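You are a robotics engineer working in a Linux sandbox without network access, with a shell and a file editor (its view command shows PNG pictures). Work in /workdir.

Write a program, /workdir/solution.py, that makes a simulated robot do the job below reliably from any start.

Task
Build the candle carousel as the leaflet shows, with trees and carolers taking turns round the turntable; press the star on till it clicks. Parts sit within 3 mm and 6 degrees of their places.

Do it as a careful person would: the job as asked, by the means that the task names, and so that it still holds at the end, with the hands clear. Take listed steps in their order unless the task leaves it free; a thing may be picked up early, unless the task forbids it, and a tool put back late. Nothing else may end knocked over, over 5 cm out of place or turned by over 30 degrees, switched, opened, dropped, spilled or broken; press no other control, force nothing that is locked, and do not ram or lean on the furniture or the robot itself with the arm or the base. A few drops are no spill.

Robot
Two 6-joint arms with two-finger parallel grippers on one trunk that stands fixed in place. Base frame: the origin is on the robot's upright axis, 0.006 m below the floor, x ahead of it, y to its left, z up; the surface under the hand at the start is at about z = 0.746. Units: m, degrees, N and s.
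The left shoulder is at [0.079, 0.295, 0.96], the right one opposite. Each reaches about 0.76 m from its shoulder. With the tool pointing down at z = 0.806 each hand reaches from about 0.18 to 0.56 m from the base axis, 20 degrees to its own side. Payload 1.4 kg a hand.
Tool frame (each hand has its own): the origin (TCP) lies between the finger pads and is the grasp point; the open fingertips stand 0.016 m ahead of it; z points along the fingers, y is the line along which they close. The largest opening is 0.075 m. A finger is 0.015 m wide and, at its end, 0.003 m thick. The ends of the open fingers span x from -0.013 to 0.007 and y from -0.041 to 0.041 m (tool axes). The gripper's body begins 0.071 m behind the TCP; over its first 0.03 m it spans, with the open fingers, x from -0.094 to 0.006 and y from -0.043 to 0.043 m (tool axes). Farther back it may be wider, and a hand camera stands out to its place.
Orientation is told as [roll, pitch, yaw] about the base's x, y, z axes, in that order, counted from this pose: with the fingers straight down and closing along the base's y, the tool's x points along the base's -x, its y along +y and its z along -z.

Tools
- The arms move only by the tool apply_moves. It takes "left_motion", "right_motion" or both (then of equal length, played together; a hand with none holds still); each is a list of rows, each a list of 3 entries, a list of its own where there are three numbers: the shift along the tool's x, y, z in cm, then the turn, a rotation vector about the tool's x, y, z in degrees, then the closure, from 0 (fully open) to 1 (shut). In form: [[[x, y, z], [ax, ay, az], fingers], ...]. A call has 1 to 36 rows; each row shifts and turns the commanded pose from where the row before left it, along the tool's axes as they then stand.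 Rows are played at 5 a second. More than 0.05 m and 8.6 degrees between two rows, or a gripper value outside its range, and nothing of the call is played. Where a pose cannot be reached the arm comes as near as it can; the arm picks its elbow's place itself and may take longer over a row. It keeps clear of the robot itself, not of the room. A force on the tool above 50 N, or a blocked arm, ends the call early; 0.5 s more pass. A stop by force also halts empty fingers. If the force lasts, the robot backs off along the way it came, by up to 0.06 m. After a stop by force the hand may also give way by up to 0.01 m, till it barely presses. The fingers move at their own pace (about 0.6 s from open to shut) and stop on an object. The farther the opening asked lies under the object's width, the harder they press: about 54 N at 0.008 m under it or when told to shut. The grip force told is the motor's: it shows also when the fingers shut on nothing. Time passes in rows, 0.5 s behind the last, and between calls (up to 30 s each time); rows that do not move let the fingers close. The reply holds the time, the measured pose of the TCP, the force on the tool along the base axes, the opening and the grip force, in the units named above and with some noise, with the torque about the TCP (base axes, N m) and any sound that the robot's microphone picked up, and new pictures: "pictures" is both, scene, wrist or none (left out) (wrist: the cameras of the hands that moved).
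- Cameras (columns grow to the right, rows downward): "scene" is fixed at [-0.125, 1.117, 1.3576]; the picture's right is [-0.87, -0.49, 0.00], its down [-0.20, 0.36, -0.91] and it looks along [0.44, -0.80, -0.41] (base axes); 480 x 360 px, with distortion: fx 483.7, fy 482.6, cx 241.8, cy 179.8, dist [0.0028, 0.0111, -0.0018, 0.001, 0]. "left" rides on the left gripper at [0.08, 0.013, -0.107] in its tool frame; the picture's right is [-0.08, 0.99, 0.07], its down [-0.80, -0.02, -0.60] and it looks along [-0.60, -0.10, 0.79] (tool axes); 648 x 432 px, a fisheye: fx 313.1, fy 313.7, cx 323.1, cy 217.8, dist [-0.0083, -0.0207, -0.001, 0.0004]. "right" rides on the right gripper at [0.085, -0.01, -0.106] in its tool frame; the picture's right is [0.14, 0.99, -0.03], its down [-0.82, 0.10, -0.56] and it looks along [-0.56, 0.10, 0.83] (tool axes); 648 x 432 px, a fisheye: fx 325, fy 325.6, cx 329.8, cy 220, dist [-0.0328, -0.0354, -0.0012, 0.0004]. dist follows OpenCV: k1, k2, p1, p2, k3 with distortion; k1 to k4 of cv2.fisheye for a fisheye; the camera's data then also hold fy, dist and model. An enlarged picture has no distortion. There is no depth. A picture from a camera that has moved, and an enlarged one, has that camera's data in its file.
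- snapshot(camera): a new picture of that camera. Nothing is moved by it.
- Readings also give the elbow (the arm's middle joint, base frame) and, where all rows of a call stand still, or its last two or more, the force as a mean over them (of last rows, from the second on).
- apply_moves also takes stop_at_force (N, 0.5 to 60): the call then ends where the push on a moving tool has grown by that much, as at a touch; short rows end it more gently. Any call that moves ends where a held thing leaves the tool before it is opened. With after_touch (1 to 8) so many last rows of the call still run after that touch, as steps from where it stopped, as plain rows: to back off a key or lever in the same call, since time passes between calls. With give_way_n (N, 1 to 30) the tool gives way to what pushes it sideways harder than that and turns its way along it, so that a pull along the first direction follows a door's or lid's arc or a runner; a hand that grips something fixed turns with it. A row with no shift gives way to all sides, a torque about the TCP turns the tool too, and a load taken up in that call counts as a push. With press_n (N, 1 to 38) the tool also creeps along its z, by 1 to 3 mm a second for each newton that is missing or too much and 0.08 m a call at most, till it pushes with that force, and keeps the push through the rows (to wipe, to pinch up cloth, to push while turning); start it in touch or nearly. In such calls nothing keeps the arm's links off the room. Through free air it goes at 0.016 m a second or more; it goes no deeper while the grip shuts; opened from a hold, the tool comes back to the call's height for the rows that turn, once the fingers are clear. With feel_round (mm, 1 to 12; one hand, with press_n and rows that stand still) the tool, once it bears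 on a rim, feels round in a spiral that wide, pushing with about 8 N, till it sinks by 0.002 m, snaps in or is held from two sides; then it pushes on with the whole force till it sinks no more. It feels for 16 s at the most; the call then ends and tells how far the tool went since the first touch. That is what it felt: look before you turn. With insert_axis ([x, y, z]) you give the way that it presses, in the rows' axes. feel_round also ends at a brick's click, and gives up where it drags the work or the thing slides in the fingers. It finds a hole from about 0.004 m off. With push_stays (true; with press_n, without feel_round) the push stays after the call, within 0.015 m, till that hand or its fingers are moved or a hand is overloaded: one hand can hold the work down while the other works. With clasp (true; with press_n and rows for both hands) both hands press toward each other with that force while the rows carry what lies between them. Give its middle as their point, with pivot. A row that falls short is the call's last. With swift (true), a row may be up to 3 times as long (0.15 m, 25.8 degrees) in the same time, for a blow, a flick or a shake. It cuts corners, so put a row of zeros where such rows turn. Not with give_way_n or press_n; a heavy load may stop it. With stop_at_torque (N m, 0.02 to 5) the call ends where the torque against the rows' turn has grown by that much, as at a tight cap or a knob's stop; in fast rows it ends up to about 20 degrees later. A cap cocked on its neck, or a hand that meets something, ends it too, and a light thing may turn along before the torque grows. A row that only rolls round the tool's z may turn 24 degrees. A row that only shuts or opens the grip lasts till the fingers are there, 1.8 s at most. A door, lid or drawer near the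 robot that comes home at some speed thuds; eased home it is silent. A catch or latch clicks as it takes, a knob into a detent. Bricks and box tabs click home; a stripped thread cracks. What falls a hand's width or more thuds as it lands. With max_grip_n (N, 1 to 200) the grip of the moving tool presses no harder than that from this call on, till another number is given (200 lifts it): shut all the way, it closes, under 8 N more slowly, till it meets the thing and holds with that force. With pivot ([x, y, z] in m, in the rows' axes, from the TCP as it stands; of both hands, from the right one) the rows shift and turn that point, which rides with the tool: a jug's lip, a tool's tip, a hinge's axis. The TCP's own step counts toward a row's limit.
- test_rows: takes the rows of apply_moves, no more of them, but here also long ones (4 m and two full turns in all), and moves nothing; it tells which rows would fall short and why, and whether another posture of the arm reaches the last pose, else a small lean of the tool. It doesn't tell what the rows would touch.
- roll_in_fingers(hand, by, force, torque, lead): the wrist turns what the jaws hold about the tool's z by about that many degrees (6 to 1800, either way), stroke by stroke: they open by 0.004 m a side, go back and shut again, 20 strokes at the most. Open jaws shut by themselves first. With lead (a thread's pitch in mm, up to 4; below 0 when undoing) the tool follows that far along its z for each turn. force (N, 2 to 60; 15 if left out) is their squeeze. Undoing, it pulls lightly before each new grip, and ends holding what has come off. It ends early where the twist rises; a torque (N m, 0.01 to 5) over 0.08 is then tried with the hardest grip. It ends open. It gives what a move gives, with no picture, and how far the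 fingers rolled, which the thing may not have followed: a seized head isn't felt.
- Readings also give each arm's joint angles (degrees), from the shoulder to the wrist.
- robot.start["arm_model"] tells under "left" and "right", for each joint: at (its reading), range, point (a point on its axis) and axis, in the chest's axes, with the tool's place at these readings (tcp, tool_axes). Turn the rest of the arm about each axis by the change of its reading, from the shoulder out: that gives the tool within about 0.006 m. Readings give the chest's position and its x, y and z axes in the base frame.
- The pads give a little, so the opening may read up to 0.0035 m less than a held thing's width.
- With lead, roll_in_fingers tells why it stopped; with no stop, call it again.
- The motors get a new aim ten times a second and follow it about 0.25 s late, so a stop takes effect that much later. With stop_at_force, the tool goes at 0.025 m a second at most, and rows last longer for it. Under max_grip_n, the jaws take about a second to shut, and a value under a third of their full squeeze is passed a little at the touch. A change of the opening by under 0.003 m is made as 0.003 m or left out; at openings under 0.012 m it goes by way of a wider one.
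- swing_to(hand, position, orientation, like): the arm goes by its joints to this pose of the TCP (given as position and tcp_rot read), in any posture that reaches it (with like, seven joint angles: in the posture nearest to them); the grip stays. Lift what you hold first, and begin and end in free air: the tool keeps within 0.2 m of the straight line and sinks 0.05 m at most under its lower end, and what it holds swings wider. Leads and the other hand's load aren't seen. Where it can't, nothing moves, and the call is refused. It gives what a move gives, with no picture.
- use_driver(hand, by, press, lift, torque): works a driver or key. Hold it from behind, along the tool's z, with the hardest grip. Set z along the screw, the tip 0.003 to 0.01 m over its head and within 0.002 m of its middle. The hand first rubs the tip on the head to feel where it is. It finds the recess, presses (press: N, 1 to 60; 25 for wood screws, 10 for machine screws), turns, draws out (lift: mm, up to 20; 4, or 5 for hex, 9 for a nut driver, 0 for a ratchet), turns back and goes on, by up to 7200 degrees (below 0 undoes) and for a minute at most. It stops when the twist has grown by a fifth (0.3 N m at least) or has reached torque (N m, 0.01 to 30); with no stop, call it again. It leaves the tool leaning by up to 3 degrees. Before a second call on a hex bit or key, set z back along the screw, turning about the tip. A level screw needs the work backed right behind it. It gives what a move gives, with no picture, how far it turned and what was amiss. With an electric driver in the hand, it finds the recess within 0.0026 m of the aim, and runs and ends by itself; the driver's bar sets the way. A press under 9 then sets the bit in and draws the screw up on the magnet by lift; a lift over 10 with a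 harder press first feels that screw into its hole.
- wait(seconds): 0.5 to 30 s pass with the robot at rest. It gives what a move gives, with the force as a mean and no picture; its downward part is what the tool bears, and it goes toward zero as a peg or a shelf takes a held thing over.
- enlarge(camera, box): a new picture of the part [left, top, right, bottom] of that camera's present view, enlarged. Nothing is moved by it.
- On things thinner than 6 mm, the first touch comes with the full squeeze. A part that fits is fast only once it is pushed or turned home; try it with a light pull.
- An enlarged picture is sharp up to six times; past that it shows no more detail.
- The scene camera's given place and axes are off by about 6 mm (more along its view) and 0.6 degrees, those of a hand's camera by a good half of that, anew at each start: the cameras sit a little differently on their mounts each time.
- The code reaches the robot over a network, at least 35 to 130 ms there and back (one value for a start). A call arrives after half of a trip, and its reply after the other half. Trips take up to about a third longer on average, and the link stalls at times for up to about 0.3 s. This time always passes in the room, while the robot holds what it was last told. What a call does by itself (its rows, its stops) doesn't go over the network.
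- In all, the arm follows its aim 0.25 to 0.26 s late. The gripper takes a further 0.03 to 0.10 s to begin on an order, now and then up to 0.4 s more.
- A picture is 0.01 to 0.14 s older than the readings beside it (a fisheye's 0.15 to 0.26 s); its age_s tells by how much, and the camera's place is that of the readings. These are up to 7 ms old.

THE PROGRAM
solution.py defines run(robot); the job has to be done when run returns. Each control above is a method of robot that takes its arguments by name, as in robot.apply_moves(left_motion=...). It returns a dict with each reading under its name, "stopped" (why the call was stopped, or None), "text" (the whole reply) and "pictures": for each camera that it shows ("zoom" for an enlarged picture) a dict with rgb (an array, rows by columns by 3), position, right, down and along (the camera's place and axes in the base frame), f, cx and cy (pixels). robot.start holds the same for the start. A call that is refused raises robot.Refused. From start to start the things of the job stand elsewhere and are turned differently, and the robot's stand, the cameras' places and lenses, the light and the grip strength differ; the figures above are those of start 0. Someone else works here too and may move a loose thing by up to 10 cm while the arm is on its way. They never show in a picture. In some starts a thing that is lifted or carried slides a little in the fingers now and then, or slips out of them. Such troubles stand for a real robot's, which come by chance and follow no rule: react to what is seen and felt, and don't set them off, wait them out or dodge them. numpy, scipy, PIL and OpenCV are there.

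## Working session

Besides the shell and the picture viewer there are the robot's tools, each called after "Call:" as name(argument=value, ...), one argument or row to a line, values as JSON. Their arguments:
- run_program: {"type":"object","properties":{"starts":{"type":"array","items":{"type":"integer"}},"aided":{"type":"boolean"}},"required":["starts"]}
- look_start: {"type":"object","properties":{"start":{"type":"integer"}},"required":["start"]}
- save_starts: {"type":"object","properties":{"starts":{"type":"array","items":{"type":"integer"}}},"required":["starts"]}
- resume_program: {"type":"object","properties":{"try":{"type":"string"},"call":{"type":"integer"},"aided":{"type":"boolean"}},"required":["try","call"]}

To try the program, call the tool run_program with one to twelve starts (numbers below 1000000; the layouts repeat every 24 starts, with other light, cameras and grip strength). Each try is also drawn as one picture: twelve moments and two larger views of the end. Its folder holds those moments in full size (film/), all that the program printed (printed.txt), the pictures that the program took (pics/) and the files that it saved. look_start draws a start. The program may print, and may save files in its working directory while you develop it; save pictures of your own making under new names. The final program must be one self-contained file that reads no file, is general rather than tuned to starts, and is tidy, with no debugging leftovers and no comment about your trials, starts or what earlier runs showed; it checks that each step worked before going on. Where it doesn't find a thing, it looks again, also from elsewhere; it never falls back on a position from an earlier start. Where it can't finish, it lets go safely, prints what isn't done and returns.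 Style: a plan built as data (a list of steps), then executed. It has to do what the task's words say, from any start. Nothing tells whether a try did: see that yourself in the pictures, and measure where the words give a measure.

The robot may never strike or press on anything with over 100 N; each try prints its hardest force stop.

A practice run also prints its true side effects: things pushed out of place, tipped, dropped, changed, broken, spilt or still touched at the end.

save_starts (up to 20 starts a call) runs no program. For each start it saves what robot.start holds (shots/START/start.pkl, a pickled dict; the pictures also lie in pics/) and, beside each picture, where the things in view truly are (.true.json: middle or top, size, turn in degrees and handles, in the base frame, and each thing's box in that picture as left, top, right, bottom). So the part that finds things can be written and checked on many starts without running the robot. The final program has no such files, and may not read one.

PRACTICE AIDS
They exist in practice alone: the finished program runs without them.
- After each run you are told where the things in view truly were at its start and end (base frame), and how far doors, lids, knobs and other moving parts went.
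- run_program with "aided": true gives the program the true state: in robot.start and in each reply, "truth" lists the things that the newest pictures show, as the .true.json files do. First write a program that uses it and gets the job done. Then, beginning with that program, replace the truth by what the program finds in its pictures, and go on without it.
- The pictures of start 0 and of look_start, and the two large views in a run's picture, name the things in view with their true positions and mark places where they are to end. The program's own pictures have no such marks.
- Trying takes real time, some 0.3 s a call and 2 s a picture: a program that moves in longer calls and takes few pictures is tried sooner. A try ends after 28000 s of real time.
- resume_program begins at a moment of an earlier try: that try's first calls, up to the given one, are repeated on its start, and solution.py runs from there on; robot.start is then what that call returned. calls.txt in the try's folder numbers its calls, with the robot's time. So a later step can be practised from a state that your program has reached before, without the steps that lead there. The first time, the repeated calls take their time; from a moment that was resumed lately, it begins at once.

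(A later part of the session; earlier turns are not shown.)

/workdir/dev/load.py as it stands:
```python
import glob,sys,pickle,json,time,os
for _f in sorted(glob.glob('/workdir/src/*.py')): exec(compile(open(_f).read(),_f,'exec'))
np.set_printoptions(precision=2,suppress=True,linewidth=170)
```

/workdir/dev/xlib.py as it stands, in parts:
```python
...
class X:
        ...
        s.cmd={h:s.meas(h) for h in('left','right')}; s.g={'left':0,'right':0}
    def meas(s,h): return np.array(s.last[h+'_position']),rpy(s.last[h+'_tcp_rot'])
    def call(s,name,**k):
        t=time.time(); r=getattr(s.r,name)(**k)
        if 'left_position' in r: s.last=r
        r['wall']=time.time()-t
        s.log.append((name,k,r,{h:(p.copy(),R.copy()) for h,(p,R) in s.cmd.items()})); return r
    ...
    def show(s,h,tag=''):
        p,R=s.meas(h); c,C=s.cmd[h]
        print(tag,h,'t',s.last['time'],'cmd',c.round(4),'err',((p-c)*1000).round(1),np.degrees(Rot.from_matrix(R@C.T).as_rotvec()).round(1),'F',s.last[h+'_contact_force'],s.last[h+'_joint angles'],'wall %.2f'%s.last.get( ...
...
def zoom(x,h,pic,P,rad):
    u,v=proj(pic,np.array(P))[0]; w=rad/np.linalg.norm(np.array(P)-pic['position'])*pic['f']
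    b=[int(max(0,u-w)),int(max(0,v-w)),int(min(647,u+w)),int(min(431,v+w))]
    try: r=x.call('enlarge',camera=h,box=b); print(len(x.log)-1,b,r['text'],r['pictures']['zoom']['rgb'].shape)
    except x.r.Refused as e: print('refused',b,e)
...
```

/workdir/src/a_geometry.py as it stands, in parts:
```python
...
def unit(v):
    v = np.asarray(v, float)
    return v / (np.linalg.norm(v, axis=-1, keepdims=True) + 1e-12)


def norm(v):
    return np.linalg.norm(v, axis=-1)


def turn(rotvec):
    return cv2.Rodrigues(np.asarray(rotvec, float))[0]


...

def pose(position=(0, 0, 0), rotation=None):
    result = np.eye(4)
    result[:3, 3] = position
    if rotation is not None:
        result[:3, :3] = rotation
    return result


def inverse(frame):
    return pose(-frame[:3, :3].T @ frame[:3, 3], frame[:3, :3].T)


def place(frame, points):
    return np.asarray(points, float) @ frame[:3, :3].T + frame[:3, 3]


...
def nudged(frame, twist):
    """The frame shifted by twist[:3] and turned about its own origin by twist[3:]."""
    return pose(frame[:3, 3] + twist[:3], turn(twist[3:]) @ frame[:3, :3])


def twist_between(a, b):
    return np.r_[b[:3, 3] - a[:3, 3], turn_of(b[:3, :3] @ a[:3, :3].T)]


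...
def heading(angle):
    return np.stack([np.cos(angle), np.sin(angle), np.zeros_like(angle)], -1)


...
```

View /tmp/m.png

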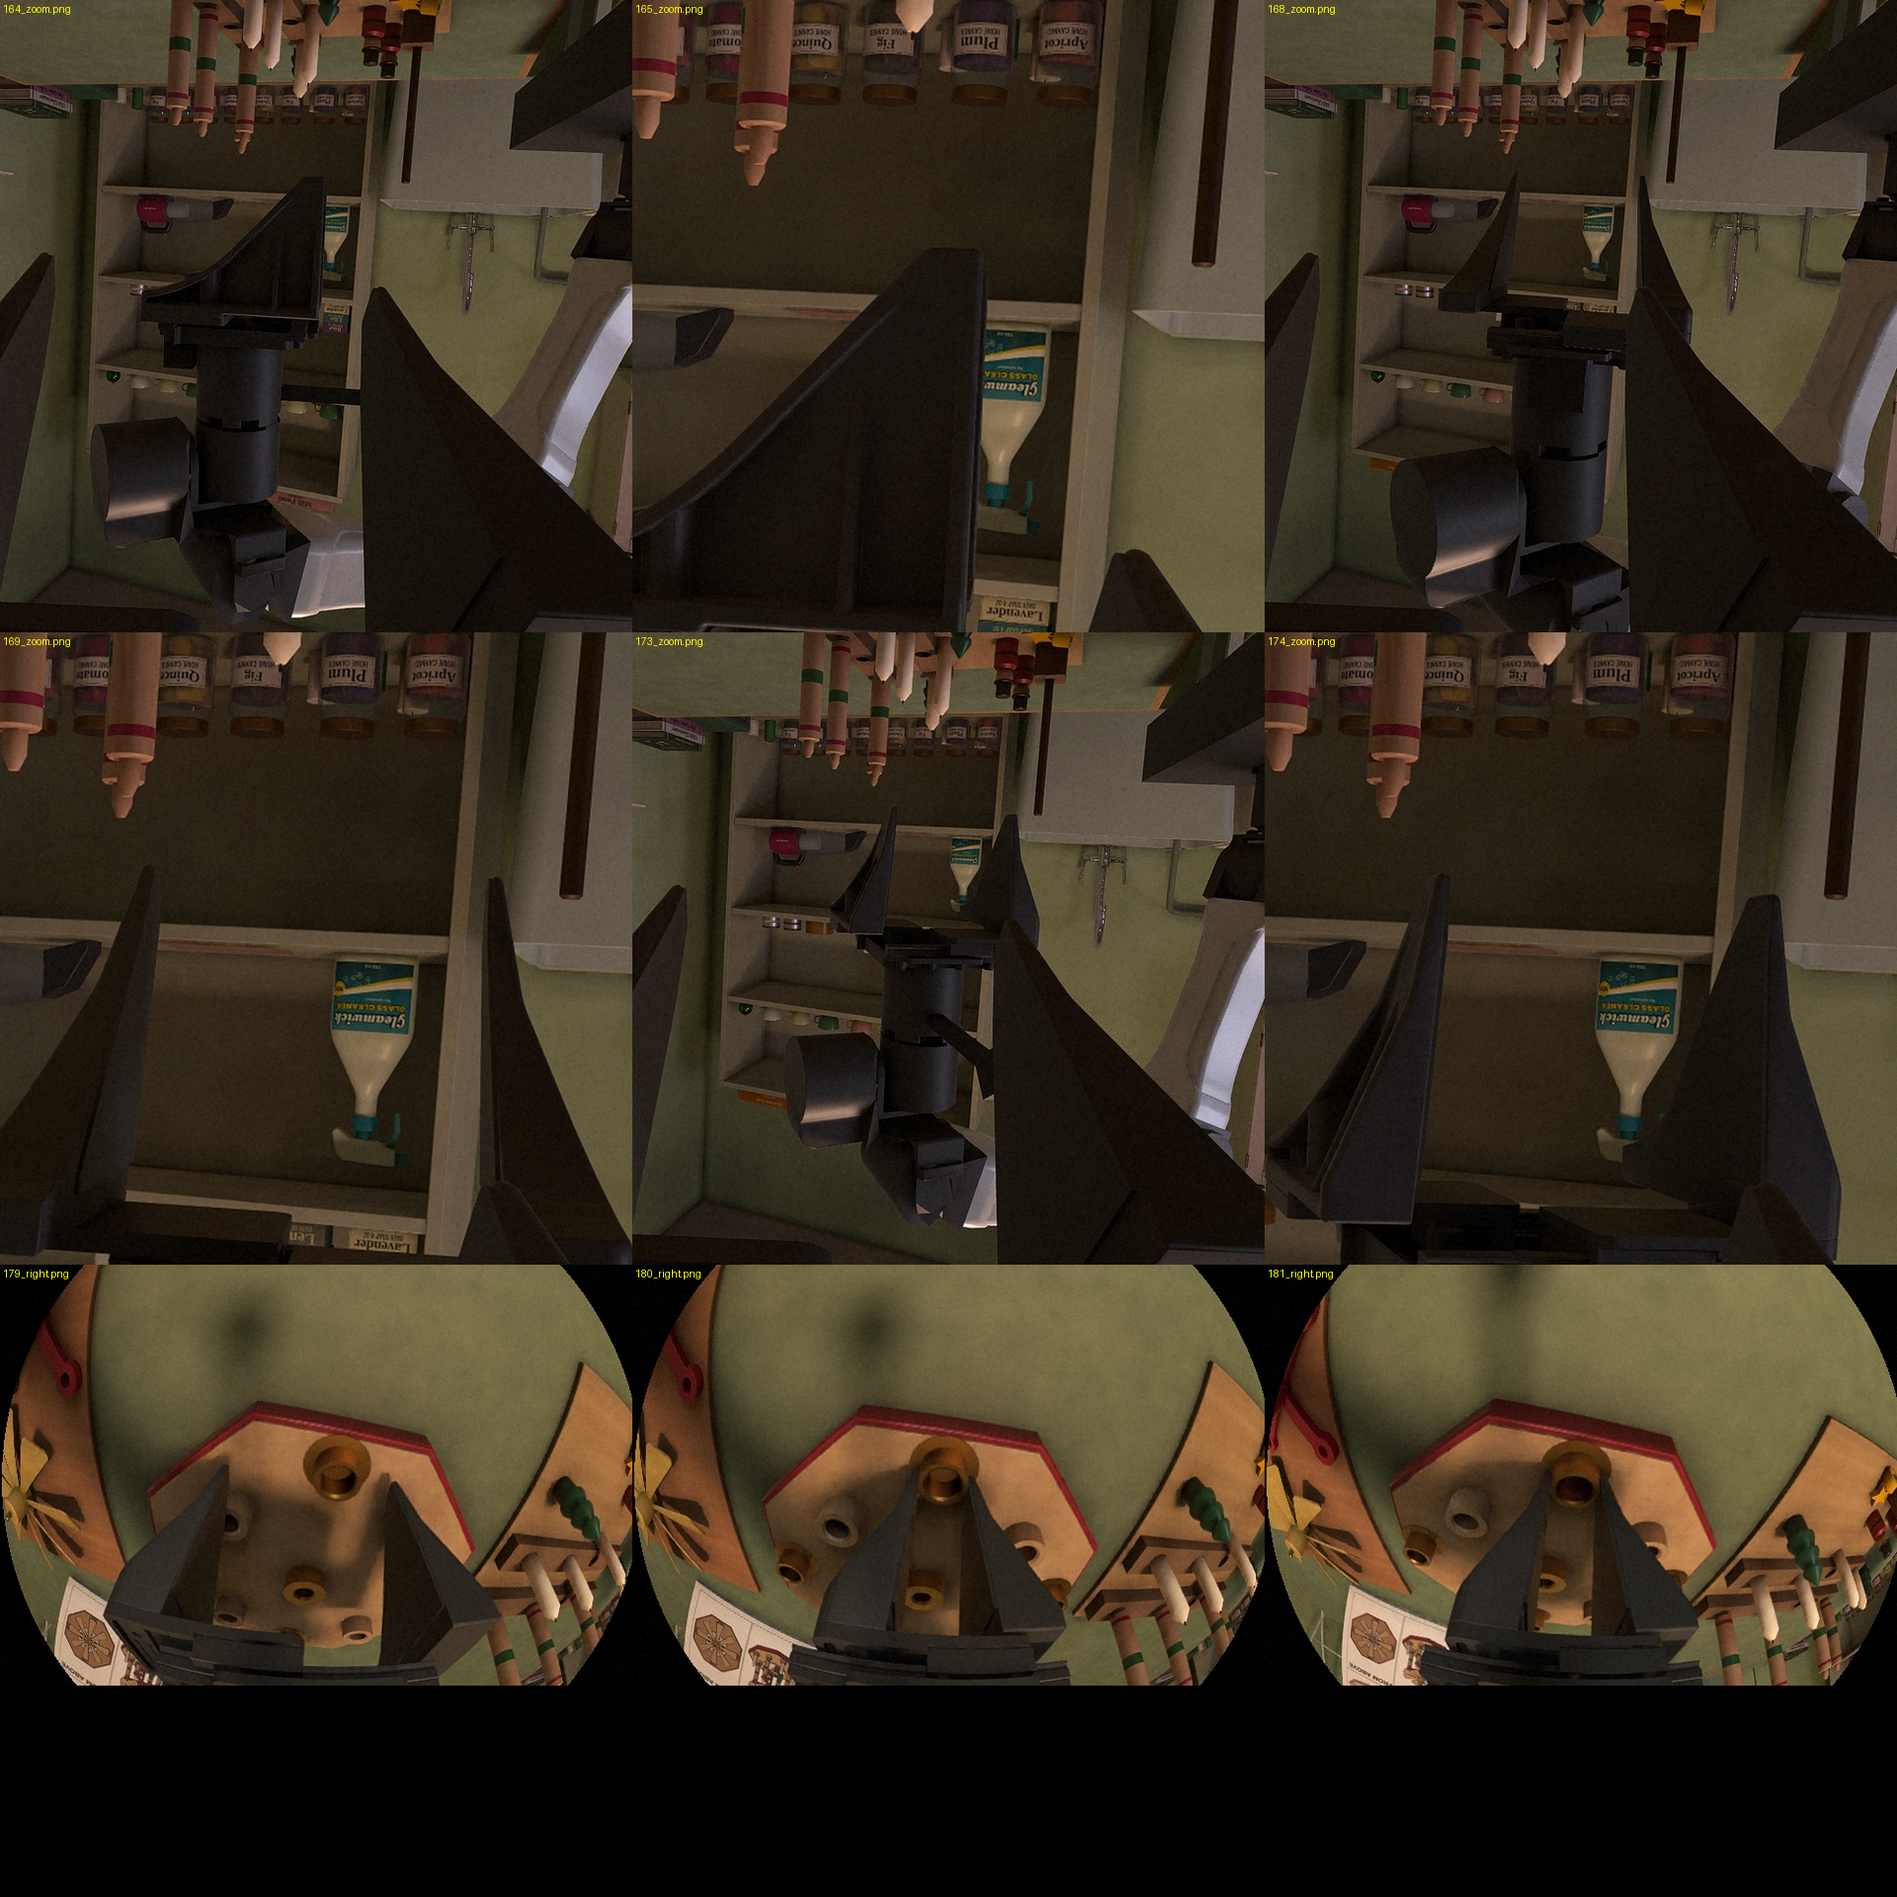

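```bash
cd /workdir; cat > src/c_shapes.py <<'E'


# ---------------------------------------------------------------- shapes

SKIN = 0.03 * MM


def spaced(length, spacing):
    count = max(1, int(np.ceil(length / spacing)))
    return (np.arange(count) + 0.5) / count


def along_lines(starts, ends, spacing):
    """Evenly spaced points on line pieces, and the index of the piece that each lies on."""
    counts = np.maximum(1, np.ceil(norm(ends - starts) / spacing)).astype(int)
    index = np.repeat(np.arange(len(counts)), counts)
    share = (np.arange(len(index)) - (np.cumsum(counts) - counts)[index] + 0.5) / counts[index]
    return starts[index] + share[:, None] * (ends - starts)[index], index


class Turned:
    """A solid of revolution. Its profile of (radius, height) in mm runs outward, up and inward.

    A third entry of 0 marks a corner of the profile that shows no edge.
    """

    def __init__(self, profile, at=(0, 0, 0)):
        self.at = np.asarray(at, float) * MM
        self.profile = np.array([row[:2] for row in profile], float) * MM
        self.rings = [i for i, row in enumerate(profile) if row[0] > 0 and len(row) == 2]
        step = np.diff(self.profile, axis=0)
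        self.normals = unit(step[:, ::-1] * [1, -1])
        heights = self.profile[:, 1]
        self.middle = self.at + UP * (heights.max() + heights.min()) / 2
        self.extent = np.hypot(self.profile[:, 0].max(), np.ptp(heights) / 2)

    def outline(self, eye, spacing):
        """Points, directions and outward normals of the rings and of the outline seen from eye."""
        pieces = []
        for i in self.rings:
            radius, height = self.profile[i]
            angles = 2 * np.pi * spaced(2 * np.pi * radius, min(spacing, radius))
            lean = unit(self.normals[max(i - 1, 0):i + 1].sum(0))
            out = heading(angles)
            pieces.append((out * radius + UP * height, heading(angles + np.pi / 2), out * lean[0] + UP * lean[1]))
        eye = eye - self.at
        low, high, normals = self.profile[:-1], self.profile[1:], self.normals
        cosine = (low[:, 0] - normals[:, 1] * (eye[2] - low[:, 1]) / np.maximum(normals[:, 0], 1e-6))
        cosine = cosine / (norm(eye[:2]) + 1e-9)
        grazed = np.flatnonzero((normals[:, 0] > 0.05) & (np.abs(cosine) < 1))
        for side in (-1, 1) if len(grazed) else ():
            out = heading(np.arctan2(eye[1], eye[0]) + side * np.arccos(cosine[grazed]))
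            starts, ends, outward = (out * a[grazed, :1] + UP * a[grazed, 1:] for a in (low, high, normals))
            points, index = along_lines(starts, ends, spacing)
            pieces.append((points, unit(ends - starts)[index], outward[index]))
        points, directions, outward = (np.concatenate(a) for a in zip(*pieces))
        return points + self.at, directions, outward

    def hides(self, points, eye):
        start, way = (points - self.at)[:, None], (eye - points)[:, None]
        low, step = self.profile[:-1], np.diff(self.profile, axis=0)
        rise = np.where(np.abs(step[:, 1]) < 1e-6, 1e-6, step[:, 1])
        slope = step[:, 0] / rise
        radius, growth = low[:, 0] + slope * (start[..., 2] - low[:, 1]), slope * way[..., 2]
        a = (way[..., :2] ** 2).sum(-1) - growth ** 2 + 1e-15
        b = (start[..., :2] * way[..., :2]).sum(-1) - radius * growth
        square = b * b - a * ((start[..., :2] ** 2).sum(-1) - radius ** 2)
        hidden = np.zeros(len(points), bool)
        for sign in (-1, 1):
            share = (-b + sign * np.sqrt(np.maximum(square, 0))) / a
            level = (start[..., 2] + share * way[..., 2] - low[:, 1]) / rise
            hidden |= ((square > 0) & (share > 0) & (share < 1) & (level >= 0) & (level <= 1)).any(1)
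        return hidden

    def distance(self, points):
        """Distance from the solid with its holes filled; below zero inside it."""
        local = points - self.at
        radius, height = norm(local[:, :2])[:, None], local[:, 2:]
        outer = self.normals[:, 0] > 0.05
        low, high = self.profile[:-1][outer], self.profile[1:][outer]
        level = np.clip((height - low[:, 1]) / (high[:, 1] - low[:, 1]), 0, 1)
        aside = radius - (low[:, 0] + level * (high[:, 0] - low[:, 0]))
        beyond = np.maximum(low[:, 1] - height, height - high[:, 1])
        outside = np.hypot(np.maximum(aside, 0), np.maximum(beyond, 0))
        return np.where(outside > 0, outside, aside).min(1)


class Block:
    """The convex solid round some corners, given in mm."""

    def __init__(self, corners):
        corners = np.asarray(corners, float) * MM
        hull = ConvexHull(corners)
        self.planes = hull.equations[np.unique(hull.equations.round(6), axis=0, return_index=True)[1]]
        edges = {}
        for face, others in enumerate(hull.neighbors):
            for other in others:
                if hull.equations[face, :3] @ hull.equations[other, :3] < 0.97:
                    ends = tuple(sorted(set(hull.simplices[face]) & set(hull.simplices[other])))
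                    edges[ends] = unit(hull.equations[face, :3] + hull.equations[other, :3])
        self.edges = corners[np.array(sorted(edges))]
        self.outward = np.array([edges[ends] for ends in sorted(edges)])
        self.middle = (corners.max(0) + corners.min(0)) / 2
        self.extent = norm(corners - self.middle).max()

    def outline(self, eye, spacing):
        points, index = along_lines(self.edges[:, 0], self.edges[:, 1], spacing)
        return points, unit(self.edges[:, 1] - self.edges[:, 0])[index], self.outward[index]

    def hides(self, points, eye):
        gap = points @ self.planes[:, :3].T + self.planes[:, 3]
        rate = (eye - points) @ self.planes[:, :3].T + 1e-15
        enter = np.where(rate < 0, -gap / rate, 0).max(1)
        leave = np.where(rate > 0, -gap / rate, 1).min(1)
        return np.maximum(enter, 0) < np.minimum(leave, 1)

    def distance(self, points):
        return (points @ self.planes[:, :3].T + self.planes[:, 3]).max(1)


def slab(outline, low, high, frame=None):
    corners = np.array([(x, y, z) for z in (low, high) for x, y, *_ in outline], float)
    return Block(corners if frame is None else place(frame, corners))


def box(x, y, z, frame=None):
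    return slab(list(itertools.product(x, y)), *z, frame)


def ring_of(count, radius, first=0.0):
    return radius * heading(first + 2 * np.pi * np.arange(count) / count)


def spun(angle):
    return pose(rotation=turn(angle * UP))


class Frame:
    """A pose that may ride on another one."""

    def __init__(self, local=None, parent=None):
        self.local, self.parent = pose() if local is None else local, parent

    @property
    def world(self):
        return self.local if self.parent is None else self.parent.world @ self.local

    @world.setter
    def world(self, value):
        self.local = value if self.parent is None else inverse(self.parent.world) @ value

    @property
    def position(self):
        return self.world[:3, 3]

    def ride_on(self, parent):
        world = self.world
        self.parent, self.world = parent, world

    def chain(self):
        return [self] + ([] if self.parent is None else self.parent.chain())


class Body(Frame):
    """Solids at a pose, enlarged by scale."""

    def __init__(self, kind, solids, scale=1.0, local=None, parent=None):
        super().__init__(local, parent)
        self.kind, self.solids, self.scale = kind, solids, scale

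    def point(self, local_mm):
        return place(self.world, np.asarray(local_mm, float) * MM * self.scale)

    def own(self, points):
        return place(inverse(self.world), points) / self.scale

    def outline(self, eye, spacing):
        eye, frame = self.own(eye), self.world
        pieces = [solid.outline(eye, spacing / self.scale) for solid in self.solids]
        points, directions, outward = (np.concatenate(a) for a in zip(*pieces))
        return place(frame, points * self.scale), directions @ frame[:3, :3].T, outward @ frame[:3, :3].T

    def hides(self, points, eye):
        points, eye = self.own(points), self.own(eye)
        rays, hidden = unit(points - eye), np.zeros(len(points), bool)
        for solid in self.solids:
            way = solid.middle - eye
            near = ~hidden & (way @ way - (rays @ way) ** 2 < (solid.extent + MM) ** 2)
            if near.any():
                hidden[near] = solid.hides(points[near], eye)
        return hidden

    def distance(self, points, limit):
        """Distances of points from the body, cut off at limit."""
        points, result = self.own(points), np.full(len(points), limit)
        for solid in self.solids:
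            near = np.flatnonzero(((points - solid.middle) ** 2).sum(1) < (solid.extent + limit / self.scale) ** 2)
            if len(near):
                result[near] = np.minimum(result[near], solid.distance(points[near]) * self.scale)
        return result
E
cat > src/e_pictures.py <<'E'


# ---------------------------------------------------------------- pictures and model fitting

DIRECTIONS = 12


def camera_pose(data):
    axes = np.array([data["right"], data["down"], data["along"]], float).T
    return pose(data["position"], Rotation.from_matrix(axes).as_matrix())


class Picture:
    """A camera's picture, with the frame of the camera that took it."""

    def __init__(self, data, camera):
        self.rgb = np.asarray(data["rgb"])
        self.camera = camera
        self.size = np.array(self.rgb.shape[1::-1])
        self.focal = np.array([data["f"], data.get("fy", data["f"])])
        self.centre = np.array([data["cx"], data["cy"]])
        self.lens = np.asarray(data["dist"]) if data.get("model") == "fisheye" else None
        self.screens = []
        self.cache = {}

    def _bent(self, angle):
        return angle * np.polyval(np.r_[self.lens[::-1], 1], angle ** 2)

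    def pixels(self, points):
        local = place(inverse(self.camera.world), points)
        if self.lens is None:
            return self.centre + self.focal * local[..., :2] / np.maximum(local[..., 2:], 1e-4)
        angle = np.minimum(np.arctan2(norm(local[..., :2]), local[..., 2]), 1.35)
        return self.centre + self.focal * unit(local[..., :2]) * self._bent(angle)[..., None]

    def rays(self, pixels):
        flat = (np.asarray(pixels, float) - self.centre) / self.focal
        angle = np.arctan(norm(flat)) if self.lens is None else norm(flat)
        for _ in range(0 if self.lens is None else 8):
            angle = np.minimum(angle + norm(flat) - self._bent(angle), 1.5)
        local = np.concatenate([unit(flat) * np.sin(angle)[..., None], np.cos(angle)[..., None]], -1)
        return local @ self.camera.world[:3, :3].T

    def on_level(self, pixels, height):
        rays, eye = self.rays(pixels), self.camera.position
        return eye + rays * (height - eye[2]) / np.minimum(rays[..., 2:], -0.05)

    def covers(self, points, margin=3):
        pixels = self.pixels(points)
        ahead = unit(points - self.camera.position) @ self.camera.world[:3, 2] > np.cos(56 * DEG)
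        return ahead & ((pixels > margin) & (pixels < self.size - 1 - margin)).all(-1)

    def shows(self, points, bodies):
        seen = self.covers(points)
        for body in list(bodies) + self.screens:
            if seen.any():
                seen[seen] = ~body.hides(points[seen], self.camera.position)
        return seen

    def grain(self, point):
        """The length that one pixel covers at a point."""
        way = point - self.camera.position
        return (norm(way) if self.lens is not None else abs(way @ self.camera.world[:3, 2])) / self.focal[0]

    def slopes(self, level):
        """Colour gradients at a level of the pyramid, in units of the picture's noise."""
        if ("slopes", level) not in self.cache:
            image = self.rgb.astype(np.float32)
            for _ in range(level):
                image = cv2.pyrDown(image)
            image = np.log(cv2.GaussianBlur(image, (0, 0), 1.0 if level == 0 else 0.6) + 30)
            image = image @ np.array([[0.33, 1, 0.4], [0.33, -1, 0.4], [0.33, 0, -0.8]], np.float32)
            slopes = np.stack([cv2.Sobel(image, -1, 1, 0), cv2.Sobel(image, -1, 0, 1)]) / 8
            noise = 1.48 * np.median(np.abs(slopes[:, ::3, ::3]), axis=(0, 1, 2))
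            self.cache["slopes", level] = slopes / np.clip(noise, 0.002, 0.008).astype(np.float32)
        return self.cache["slopes", level]

    def edge_maps(self, level):
        """For each direction of an edge's normal, how well each pixel lies on such an edge."""
        if ("maps", level) not in self.cache:
            gx, gy = self.slopes(level)
            a, b = (cv2.GaussianBlur(m.sum(-1), (0, 0), 0.6) for m in (gx * gx - gy * gy, 2 * gx * gy))
            size, angle = np.hypot(a, b) ** 0.5, np.arctan2(b, a) / 2
            columns, rows = np.meshgrid(*(np.arange(n, dtype=np.float32) for n in size.shape[::-1]))
            beside = [cv2.remap(size, columns + s * np.cos(angle), rows + s * np.sin(angle), cv2.INTER_LINEAR)
                      for s in (-1, 1, -3, 3)]
            crest = np.maximum(size - np.minimum(beside[2], beside[3]) - 1, 0) * (size >= np.maximum(*beside[:2]))
            crest = crest ** 2 / (crest ** 2 + 9)
            maps = [crest * np.maximum(np.cos(2 * (angle - np.pi * k / DIRECTIONS)), 0) ** 3 for k in range(DIRECTIONS)]
            self.cache["maps", level] = np.array([cv2.GaussianBlur(m, (0, 0), 1.0) * 2.5 for m in maps])
        return self.cache["maps", level]

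    def edge_score(self, pixels, normals, level):
        """How well points with these normals lie on edges, from 0 to about 1 each."""
        maps = self.edge_maps(level)
        bins = np.rint(np.arctan2(normals[..., 1], normals[..., 0]) / np.pi * DIRECTIONS).astype(int) % DIRECTIONS
        at = np.clip(np.rint(pixels / 2 ** level).astype(int), 0, np.array(maps.shape[:0:-1]) - 1)
        return maps[bins, at[..., 1], at[..., 0]]

    def edges_near(self, pixels, normals, reach):
        """Offsets (pixels) and weights of the strongest edges along each normal."""
        level = int(np.clip(np.log2(reach / 6), 0, 3))
        half = int(np.ceil(reach / 2 ** level)) + 1
        tangents = normals[:, ::-1] * [-1, 1]
        spots = (pixels[:, None, None] / 2 ** level + np.arange(-half, half + 1)[:, None, None] * normals[:, None, None]
                 + np.array([-2.0, 0, 2.0])[:, None] * tangents[:, None, None])
        spots = spots.reshape(len(pixels), -1, 2).astype(np.float32)
        gx, gy = (cv2.remap(s, spots, None, cv2.INTER_LINEAR).reshape(len(pixels), -1, 3, 3).mean(2)
                  for s in self.slopes(level))
        across = norm(gx * normals[:, :1, None] + gy * normals[:, 1:, None])
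        skew = norm(gx * tangents[:, :1, None] + gy * tangents[:, 1:, None])[:, 1:-1]
        before, here, after = across[:, :-2], across[:, 1:-1], across[:, 2:]
        size = np.maximum(here - 1.5 * skew - 1, 0) * ((here > before) & (here >= after))
        offsets = np.arange(1 - half, half) + 0.5 * (after - before) / np.maximum(2 * here - before - after, 1e-6)
        best = np.argsort(-size, axis=1)[:, :3]
        size = np.take_along_axis(size, best, 1)
        return np.take_along_axis(offsets, best, 1) * 2 ** level * (size > 0), size / (size + 3)


class Trace:
    """The edges of a body that a picture should show."""

    def __init__(self, picture, body, others=(), spacing=6):
        self.picture, self.body = picture, body
        step = max(spacing * picture.grain(body.position), 0.6 * MM)
        points, directions, outward = body.outline(picture.camera.position, step)
        seen = picture.shows(points + SKIN * outward, [body] + [b for b in others if b is not body])
        self.local = place(inverse(body.world), points[seen])
        self.directions = directions[seen] @ body.world[:3, :3]
        self.update()

    def update(self):
        self.points = place(self.body.world, self.local)
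        self.pixels = self.picture.pixels(self.points)
        ahead = self.picture.pixels(place(self.body.world, self.local + 1e-5 * self.directions))
        self.normals = unit(ahead - self.pixels)[:, ::-1] * [1, -1]

    def match(self, reach):
        """Note the edges within reach (m) of each point, and how a shift of the point moves it over them."""
        self.pull = np.stack([((self.picture.pixels(self.points + 1e-5 * axis) - self.pixels) * self.normals).sum(1)
                              for axis in np.eye(3)], 1) / 1e-5
        self.reach = max(reach * np.median(norm(self.pull)), 2.5)
        self.offsets, self.weights = self.picture.edges_near(self.pixels, self.normals, self.reach)

    def support(self, slack=0.35 * MM):
        """For each point, how clearly an edge lies on it."""
        if not len(self.points):
            return np.zeros(0)
        self.update()
        self.match(2 * slack)
        return (np.minimum(2 * self.weights, 1) * (np.abs(self.offsets) < self.reach / 2.2)).max(1)


def leeway(frame, shift, angle, pivot=None, axes=None):
    """One-sigma twists of a frame, as columns: shifts along and turns about axes through pivot."""
    axes = np.eye(3) if axes is None else axes
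    arm = np.zeros(3) if pivot is None else frame.position - pivot
    twists = [np.r_[size * axis, 0, 0, 0] for size, axis in zip(np.broadcast_to(shift, 3), axes.T) if size]
    twists += [size * np.r_[np.cross(axis, arm), axis] for size, axis in zip(np.broadcast_to(angle, 3), axes.T) if size]
    return np.array(twists).T


class Fit:
    """Moves the loose frames, within their leeway, till the bodies' edges lie on those of the pictures."""

    def __init__(self, pictures, bodies, loose, others=()):
        self.pictures, self.bodies, self.loose = pictures, bodies, loose
        self.others = list(dict.fromkeys(list(bodies) + list(others)))
        ends = np.cumsum([0] + [twists.shape[1] for twists in loose.values()])
        self.columns = {frame: slice(a, b) for frame, a, b in zip(loose, ends, ends[1:])}
        self.moved = np.zeros(ends[-1])
        self.stiffness = np.eye(ends[-1])
        self.traces = []

    def trace(self, reach):
        traces = [Trace(picture, body, self.others) for picture in self.pictures for body in self.bodies]
        self.traces = [trace for trace in traces if len(trace.points) > 3]
        for trace in self.traces:
            trace.match(reach)
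        return bool(self.traces)

    def motion(self, points, frame, against):
        """How points riding on frame move against another frame, for each free parameter."""
        result = np.zeros((len(points), 3, len(self.moved)))
        for sign, chain in ((1, frame.chain()), (-1, against.chain())):
            for link in (link for link in chain if link in self.loose):
                twists = self.loose[link]
                swing = np.cross(twists[3:].T[None], (points - link.position)[:, None])
                result[:, :, self.columns[link]] += sign * (twists[:3] + swing.transpose(0, 2, 1))
        return result

    def apply(self, step):
        for frame in sorted(self.loose, key=lambda frame: -len(frame.chain())):
            frame.world = nudged(frame.world, self.loose[frame] @ step[self.columns[frame]])
        self.moved += step

    def seek(self, picture, bodies, reach):
        """Slide the bodies together over a picture, by up to reach (m), to where they fit best."""
        traces = [Trace(picture, body, self.others) for body in bodies]
        points, pixels, normals = (np.concatenate([getattr(t, name) for t in traces])
                                   for name in ("points", "pixels", "normals"))
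        if len(points) < 10:
            return self
        middle, thin = points.mean(0), slice(None, None, 1 + len(points) // 400)
        span = reach / picture.grain(middle)
        level = int(np.clip(np.log2(min(span / 6, 0.9 * MM / picture.grain(middle))), 0, 3))
        steps = np.arange(-np.ceil(span / 2 ** level), np.ceil(span / 2 ** level) + 1) * 2 ** level
        shifts = np.stack(np.meshgrid(steps, steps), -1).reshape(-1, 2)
        scores = picture.edge_score(pixels[thin] + shifts[:, None], normals[thin], level).mean(1)
        best = shifts[np.argmax(scores * (1 - 0.15 * (norm(shifts) / span) ** 2))]
        slope = (picture.pixels(middle + 1e-5 * np.eye(3)) - picture.pixels(middle)).T / 1e-5
        effect = slope @ self.motion(middle[None], bodies[0], picture.camera)[0]
        gain = np.linalg.solve(self.stiffness, effect.T)
        self.apply(gain @ np.linalg.solve(effect @ gain + 0.25 * np.eye(2), best))
        self.stiffness += effect.T @ effect / 4 ** level
        return self

    def settle(self, *reaches):
        """Refine with edges looked for within each of these distances (m) in turn."""
        for reach in reaches:
            if not self.trace(reach):
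                break
            effect = np.concatenate([np.einsum("ni,nik->nk", t.pull, self.motion(t.points, t.body, t.picture.camera))
                                     for t in self.traces])
            offsets, weights = (np.concatenate([getattr(t, name) for t in self.traces]) for name in ("offsets", "weights"))
            spans = np.concatenate([np.full(len(t.points), t.reach) for t in self.traces])
            step = np.zeros(len(self.moved))
            for share in (0.5, 0.4, 0.33, 0.27, 0.22, 0.2):
                width = np.maximum(share * spans, 0.6)
                belief = weights * np.exp(-0.5 * ((offsets - (effect @ step)[:, None]) / width[:, None]) ** 2)
                total = belief.sum(1) + 1e-9
                weighted = effect.T * total / (total + 0.15) / (2 * width) ** 2
                self.stiffness = weighted @ effect + np.eye(len(step))
                step = np.linalg.solve(self.stiffness, weighted @ ((belief * offsets).sum(1) / total) - self.moved)
            self.apply(step)
        return self

    def support(self, body):
        """The share of a body's visible edges that the pictures bear out."""
        values = np.concatenate([np.zeros(5)] + [t.support() for t in self.traces if t.body is body])
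        return values.mean()
E
cat > dev/viz.py <<'E'
from load import *
def draw(pic,bodies,others=(),up=1,gain=None,crop=False):
    im=pic.rgb.astype(np.float32); g=gain or min(2.5,200/np.percentile(im,98)); im=np.clip(im*g,0,255).astype(np.uint8)
    im=cv2.resize(im,None,fx=up,fy=up,interpolation=cv2.INTER_CUBIC); allp=[]
    for b in bodies:
        t=Trace(pic,b,list(bodies)+list(others),spacing=5/up)
        for p,s in zip(t.pixels,t.support()):
            q=(p+.5)*up-.5; allp.append(q)
            cv2.circle(im,(int(q[0]*16),int(q[1]*16)),12,(0,255,255) if s>.4 else (60,60,255),-1,cv2.LINE_AA,4)
    if crop and allp:
        a=np.maximum(np.min(allp,0)-25,0).astype(int); b=(np.max(allp,0)+25).astype(int); im=im[a[1]:b[1],a[0]:b[0]]
    return im
def sheet(ims,cols=3,w=None,out='/tmp/m.png',labels=None):
    if w: ims=[cv2.resize(i,None,fx=w/max(i.shape[:2]),fy=w/max(i.shape[:2]),interpolation=cv2.INTER_AREA) for i in ims]
    W=max(i.shape[1] for i in ims);H=max(i.shape[0] for i in ims)
    S=np.zeros((H*((len(ims)+cols-1)//cols),W*min(cols,len(ims)),3),np.uint8)
    for k,i in enumerate(ims):
        y,x=k//cols*H,k%cols*W; S[y:y+i.shape[0],x:x+i.shape[1]]=i
        cv2.putText(S,str(labels[k] if labels else k),(x+3,y+14),0,.45,(255,255,0),1,cv2.LINE_AA)
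    cv2.imwrite(out,S[...,::-1])
def read_tool(r,h): return pose(r[h+'_position'],Rotation.from_euler('xyz',r[h+'_tcp_rot'],degrees=True).as_matrix()@FINGERS_DOWN)
def xviews(run):
    log=pickle.load(open(f'/workdir/runs/{run}/log.pkl','rb')); out=[]; last=None; cams={}
    for i,(name,k,r,cmd) in enumerate(log):
        if 'left_position' in r: last=r; cams={}
        for c,d in r['pictures'].items():
            h=k['camera'] if c=='zoom' else c
            if h=='scene': continue
            if h not in cams: cams[h]=Frame(camera_pose(d))
            p=Picture(d,cams[h]); p.hand=h; p.call=i; p.reading=last; p.told=camera_pose(d); p.tool=read_tool(last,h); p.cmd=cmd; p.zoom=c=='zoom'; out.append(p)
    return log,out
def fit_shape(make,par,free,items,reaches=(1.5*MM,1*MM,.6*MM,.4*MM,.4*MM),sig=1.0,others=()):
    """items: list of (pictures, body, loose-fn). Joint fit of shape parameters and poses."""
    par=dict(par); p0=dict(par)
    for reach in reaches:
        sol=make(par); alt=[make({**par,k:par[k]+1e-5}) for k in free]; n=len(free)
        H=np.eye(n)/sig**2; g=-np.array([par[k]-p0[k] for k in free])/sig**2; back=[]
        for pics,body,lf in items:
            body.solids=sol; F=Fit(pics,[body],lf(body),others).settle(reach); A=[];B=[];R=[];W=[]
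            for pic in pics:
                step=max(4*pic.grain(body.position),.4*MM); eye=pic.camera.position
                body.solids=sol; P,D,O=body.outline(eye,step); seen=pic.shows(P+SKIN*O,[body]+list(others))
                if seen.sum()<5: continue
                t=Trace(pic,body); t.local=place(inverse(body.world),P[seen]); t.directions=D[seen]@body.world[:3,:3]; t.update(); t.match(reach)
                J=[]
                for a in alt:
                    body.solids=a; Q=body.outline(eye,step)[0]
                    J.append(((Q-P)[seen]*t.pull).sum(1)/1e-5 if len(Q)==len(P) and np.abs(Q-P).max()<1e-5 else np.zeros(seen.sum()))
                body.solids=sol; wd=max(t.reach*.35,.7)
                b=t.weights*np.exp(-.5*(t.offsets/wd)**2); tot=b.sum(1)+1e-9
                A.append(np.array(J).T); B.append(np.einsum('ni,nik->nk',t.pull,F.motion(t.points,body,pic.camera))); R.append(t.offsets[np.arange(len(b)),b.argmax(1)]); W.append(tot/(tot+.15)/(2*wd)**2)
            if not A: continue
            A,B,R,W=map(np.concatenate,(A,B,R,W)); BB=np.linalg.inv((B.T*W)@B+np.eye(B.shape[1])); AB=(A.T*W)@B
            H+=(A.T*W)@A-AB@BB@AB.T; g+=(A.T*W)@R-AB@BB@((B.T*W)@R); back.append((F,BB,AB,(B.T*W)@R))
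        d=np.linalg.solve(H,g)
        for k,v in zip(free,d): par[k]+=v
        for F,BB,AB,b in back: F.apply(BB@(b-AB.T@d))
    sd=np.sqrt(np.diag(np.linalg.inv(H)))
    for _,body,_ in items: body.solids=make(par)
    print(' '.join(f'{k}={par[k]:.2f}({s:.2f})' for k,s in zip(free,sd)))
    return par
E
cat > dev/f_base.py <<'E'
from viz import *
def octa(a): return ring_of(8,a/np.cos(np.pi/8),np.pi/8)
def make(p):
    globals().update(p)
    s=[slab(octa(100),0,h1),slab(octa(a2),h1-1,h2)]
    s+=[Turned([(cr,h2),(cr,ch),(cm,ch),(ci,ch-cc),(ci,h2,0)])]
    s+=[Turned([(pr,h2),(pr,ph),(pm,ph),(pi,ph-pc),(pi,h2,0)],a) for a in ring_of(4,PR,np.pi/4)]
    s+=[Turned([(dr,h2,0),(dr,dh),(kr,dh),(kr,kh),(km,kh),(ki,kh-kc),(ki,dh,0)],a) for a in ring_of(4,KR)]
    return s
par=dict(h1=15,h2=17,a2=97,cr=11.5,ch=29,cm=6,ci=5,cc=1,pr=10.5,ph=29,pm=7,pi=6,pc=1,PR=66,dr=14.5,dh=19,kr=9.5,kh=30.8,km=8,ki=7.3,kc=.8,KR=83)
def fingers(pic):
    o=pic.reading[pic.hand+'_opening']*500; out=[]
    for s in(-1,1): out.append(Block([(x,s*(o+y),z) for x,y,z in [(10,-4,20),(-10,-4,20),(10,7,20),(-10,7,20),(10,-4,-70),(10,34,-70),(-95,-4,-70),(-95,30,-70)]]))
    out.append(box((-98,10),(-46,46),(-100,-66)))
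    return Body('hand',out,local=inverse(pic.told)@pic.tool,parent=pic.camera)
if __name__=='__main__':
    log,V=xviews('007_start0'); T=log[0][2]['truth'][0]
    base=Body('base',make(par),T['size'][0]/.2,pose(T['centre'][:2]+T['foot_top_z'][:1],turn(UP*T['yaw']*DEG)))
    ims=[]
    for p in [p for p in V if p.zoom and p.hand=='right'][8:14]:
        p.screens=[fingers(p)]; t=time.time()
        F=Fit([p],[base],{p.camera:leeway(p.camera,10*MM,3*DEG)}).seek(p,[base],35*MM).settle(6*MM,4*MM,3*MM,2*MM,1*MM)
        print(p.call,F.support(base),twist_between(p.told,p.camera.world)/([MM]*3+[DEG]*3),time.time()-t); ims.append(draw(p,[base]))
    sheet(ims)
E
cd dev; python3 f_base.py
```

```text
94 0.5682446394662429 [ 5.03 -2.54  0.02 -3.85  1.48 -0.48] 0.2650492191314697
97 0.5328764825893151 [ 6.88 -0.85  2.24 -4.54  1.27 -0.96] 0.1566610336303711
100 0.5844065756336304 [ 4.25 -1.24 -4.89 -3.74  1.77  0.24] 0.1556243896484375
103 0.5494610524614092 [ 3.49  0.28  3.71 -4.34  1.64 -0.9 ] 0.1632852554321289
106 0.5768600555433515 [ 4.69  1.33  6.47 -4.64  0.76 -0.32] 0.18213105201721191
109 0.5675378656393947 [ 4.65 -0.25  1.05 -3.96  1.91 -0.51] 0.16103744506835938
```

View /tmp/m.png

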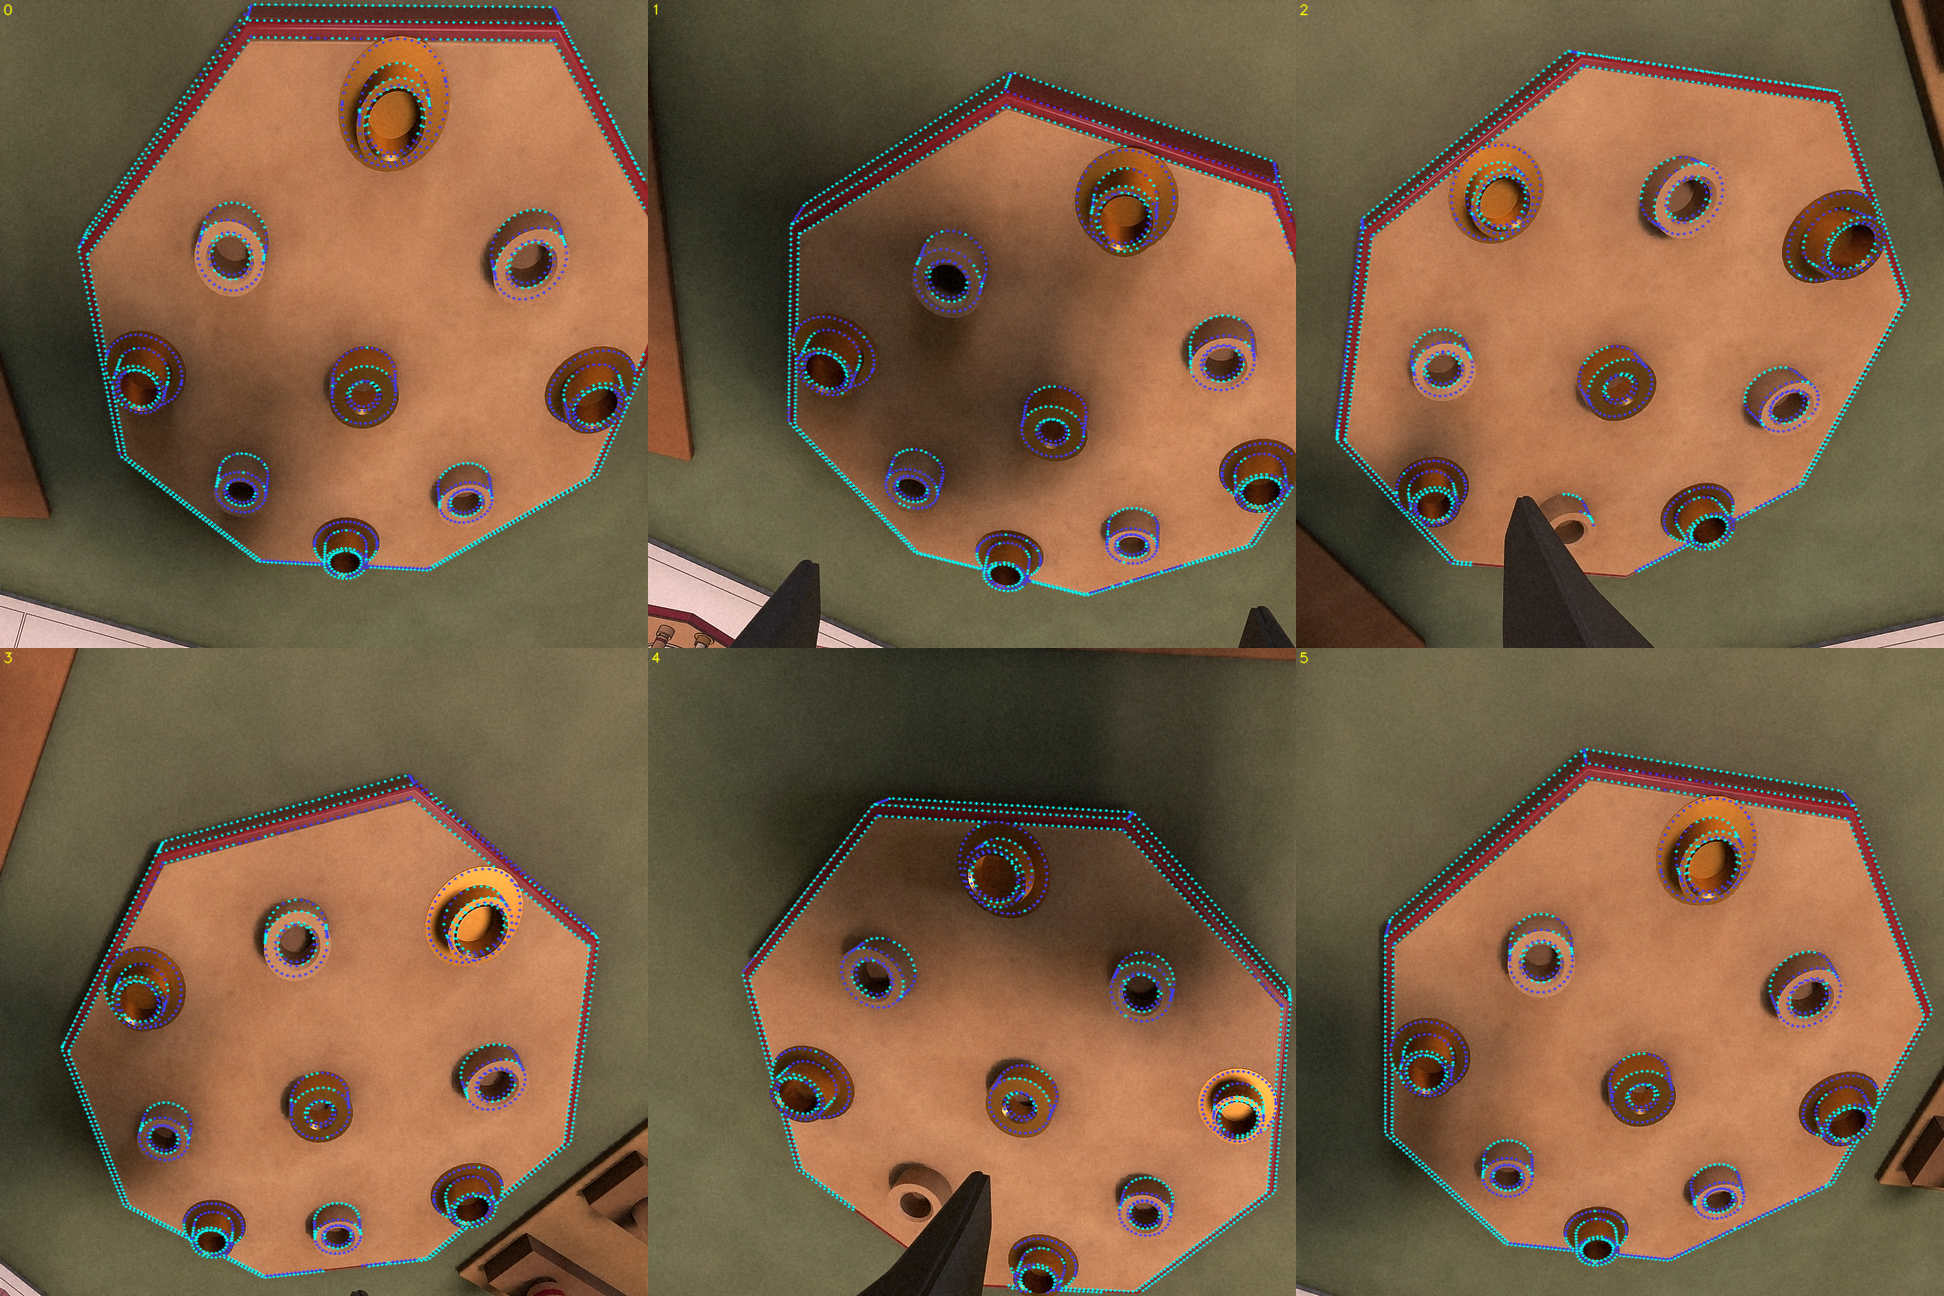

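```bash
cd /workdir/dev; cat > f_base2.py <<'E'
from f_base import *
log,V=xviews('007_start0'); T=log[0][2]['truth'][0]
par.update(cr=12,pr=11,dr=16,kr=10,ph=30,ch=30,kh=31,h1=16,h2=18)
base=Body('base',make(par),T['size'][0]/.2,pose(T['centre'][:2]+T['foot_top_z'][:1],turn(UP*T['yaw']*DEG)))
V=[p for p in V if p.zoom and p.call<135 and p.reading[p.hand+'_opening']>0.07 and log[p.call-1][0]=='snapshot']
V6=[p for p in xviews('006_start0')[1] if p.call in (36,37,38,42,43,44)]
groups={}
for p in V+V6: groups.setdefault(p.camera,[]).append(p); p.screens=[fingers(p)]
items=[]
for c,ps in groups.items():
    p=ps[0]
    if p.hand=='right': c.world=nudged(c.world,np.r_[.004,0,0,np.array([-4,1.5,0])*DEG])
    F=Fit([p],[base],{c:leeway(c,10*MM,3*DEG)}).seek(p,[base],30*MM).settle(6*MM,4*MM,3*MM,2*MM,1*MM)
    print(round(F.support(base),2),end=' ')
    if F.support(base)>.35: items.append((ps,base,lambda b,c=c:{c:leeway(c,10*MM,3*DEG)}))
par=fit_shape(make,par,list(par),items,reaches=[1.5*MM,1*MM,1*MM,.6*MM,.4*MM,.4*MM],sig=2)
sheet([draw(p,[base]) for p in V6])
E
time python3 f_base2.py
```

```text
0.63 0.63 0.54 0.59 0.61 0.57 0.54 0.58 0.54 0.52 0.6 0.59 0.62 0.61 0.61 0.54 0.56 0.56 0.55 0.58 0.61 0.57 0.62 0.64 0.63 0.61 0.59 0.58 0.56 0.57 0.58 0.54 0.45 0.68 h1=13.51(0.03) h2=16.11(0.03) a2=96.79(0.01) cr=12.45(0.01) ch=28.99(0.03) cm=6.57(0.02) ci=5.28(0.02) cc=1.46(0.04) pr=11.07(0.01) ph=29.56(0.03) pm=6.08(0.01) pi=6.16(0.03) pc=0.94(0.04) PR=65.87(0.01) dr=15.45(0.01) dh=16.90(0.03) kr=10.08(0.01) kh=30.13(0.03) km=8.11(0.01) ki=7.31(0.01) kc=1.47(0.03) KR=82.36(0.01)
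real	0m22.591s
user	0m30.200s
sys	0m1.038s
```

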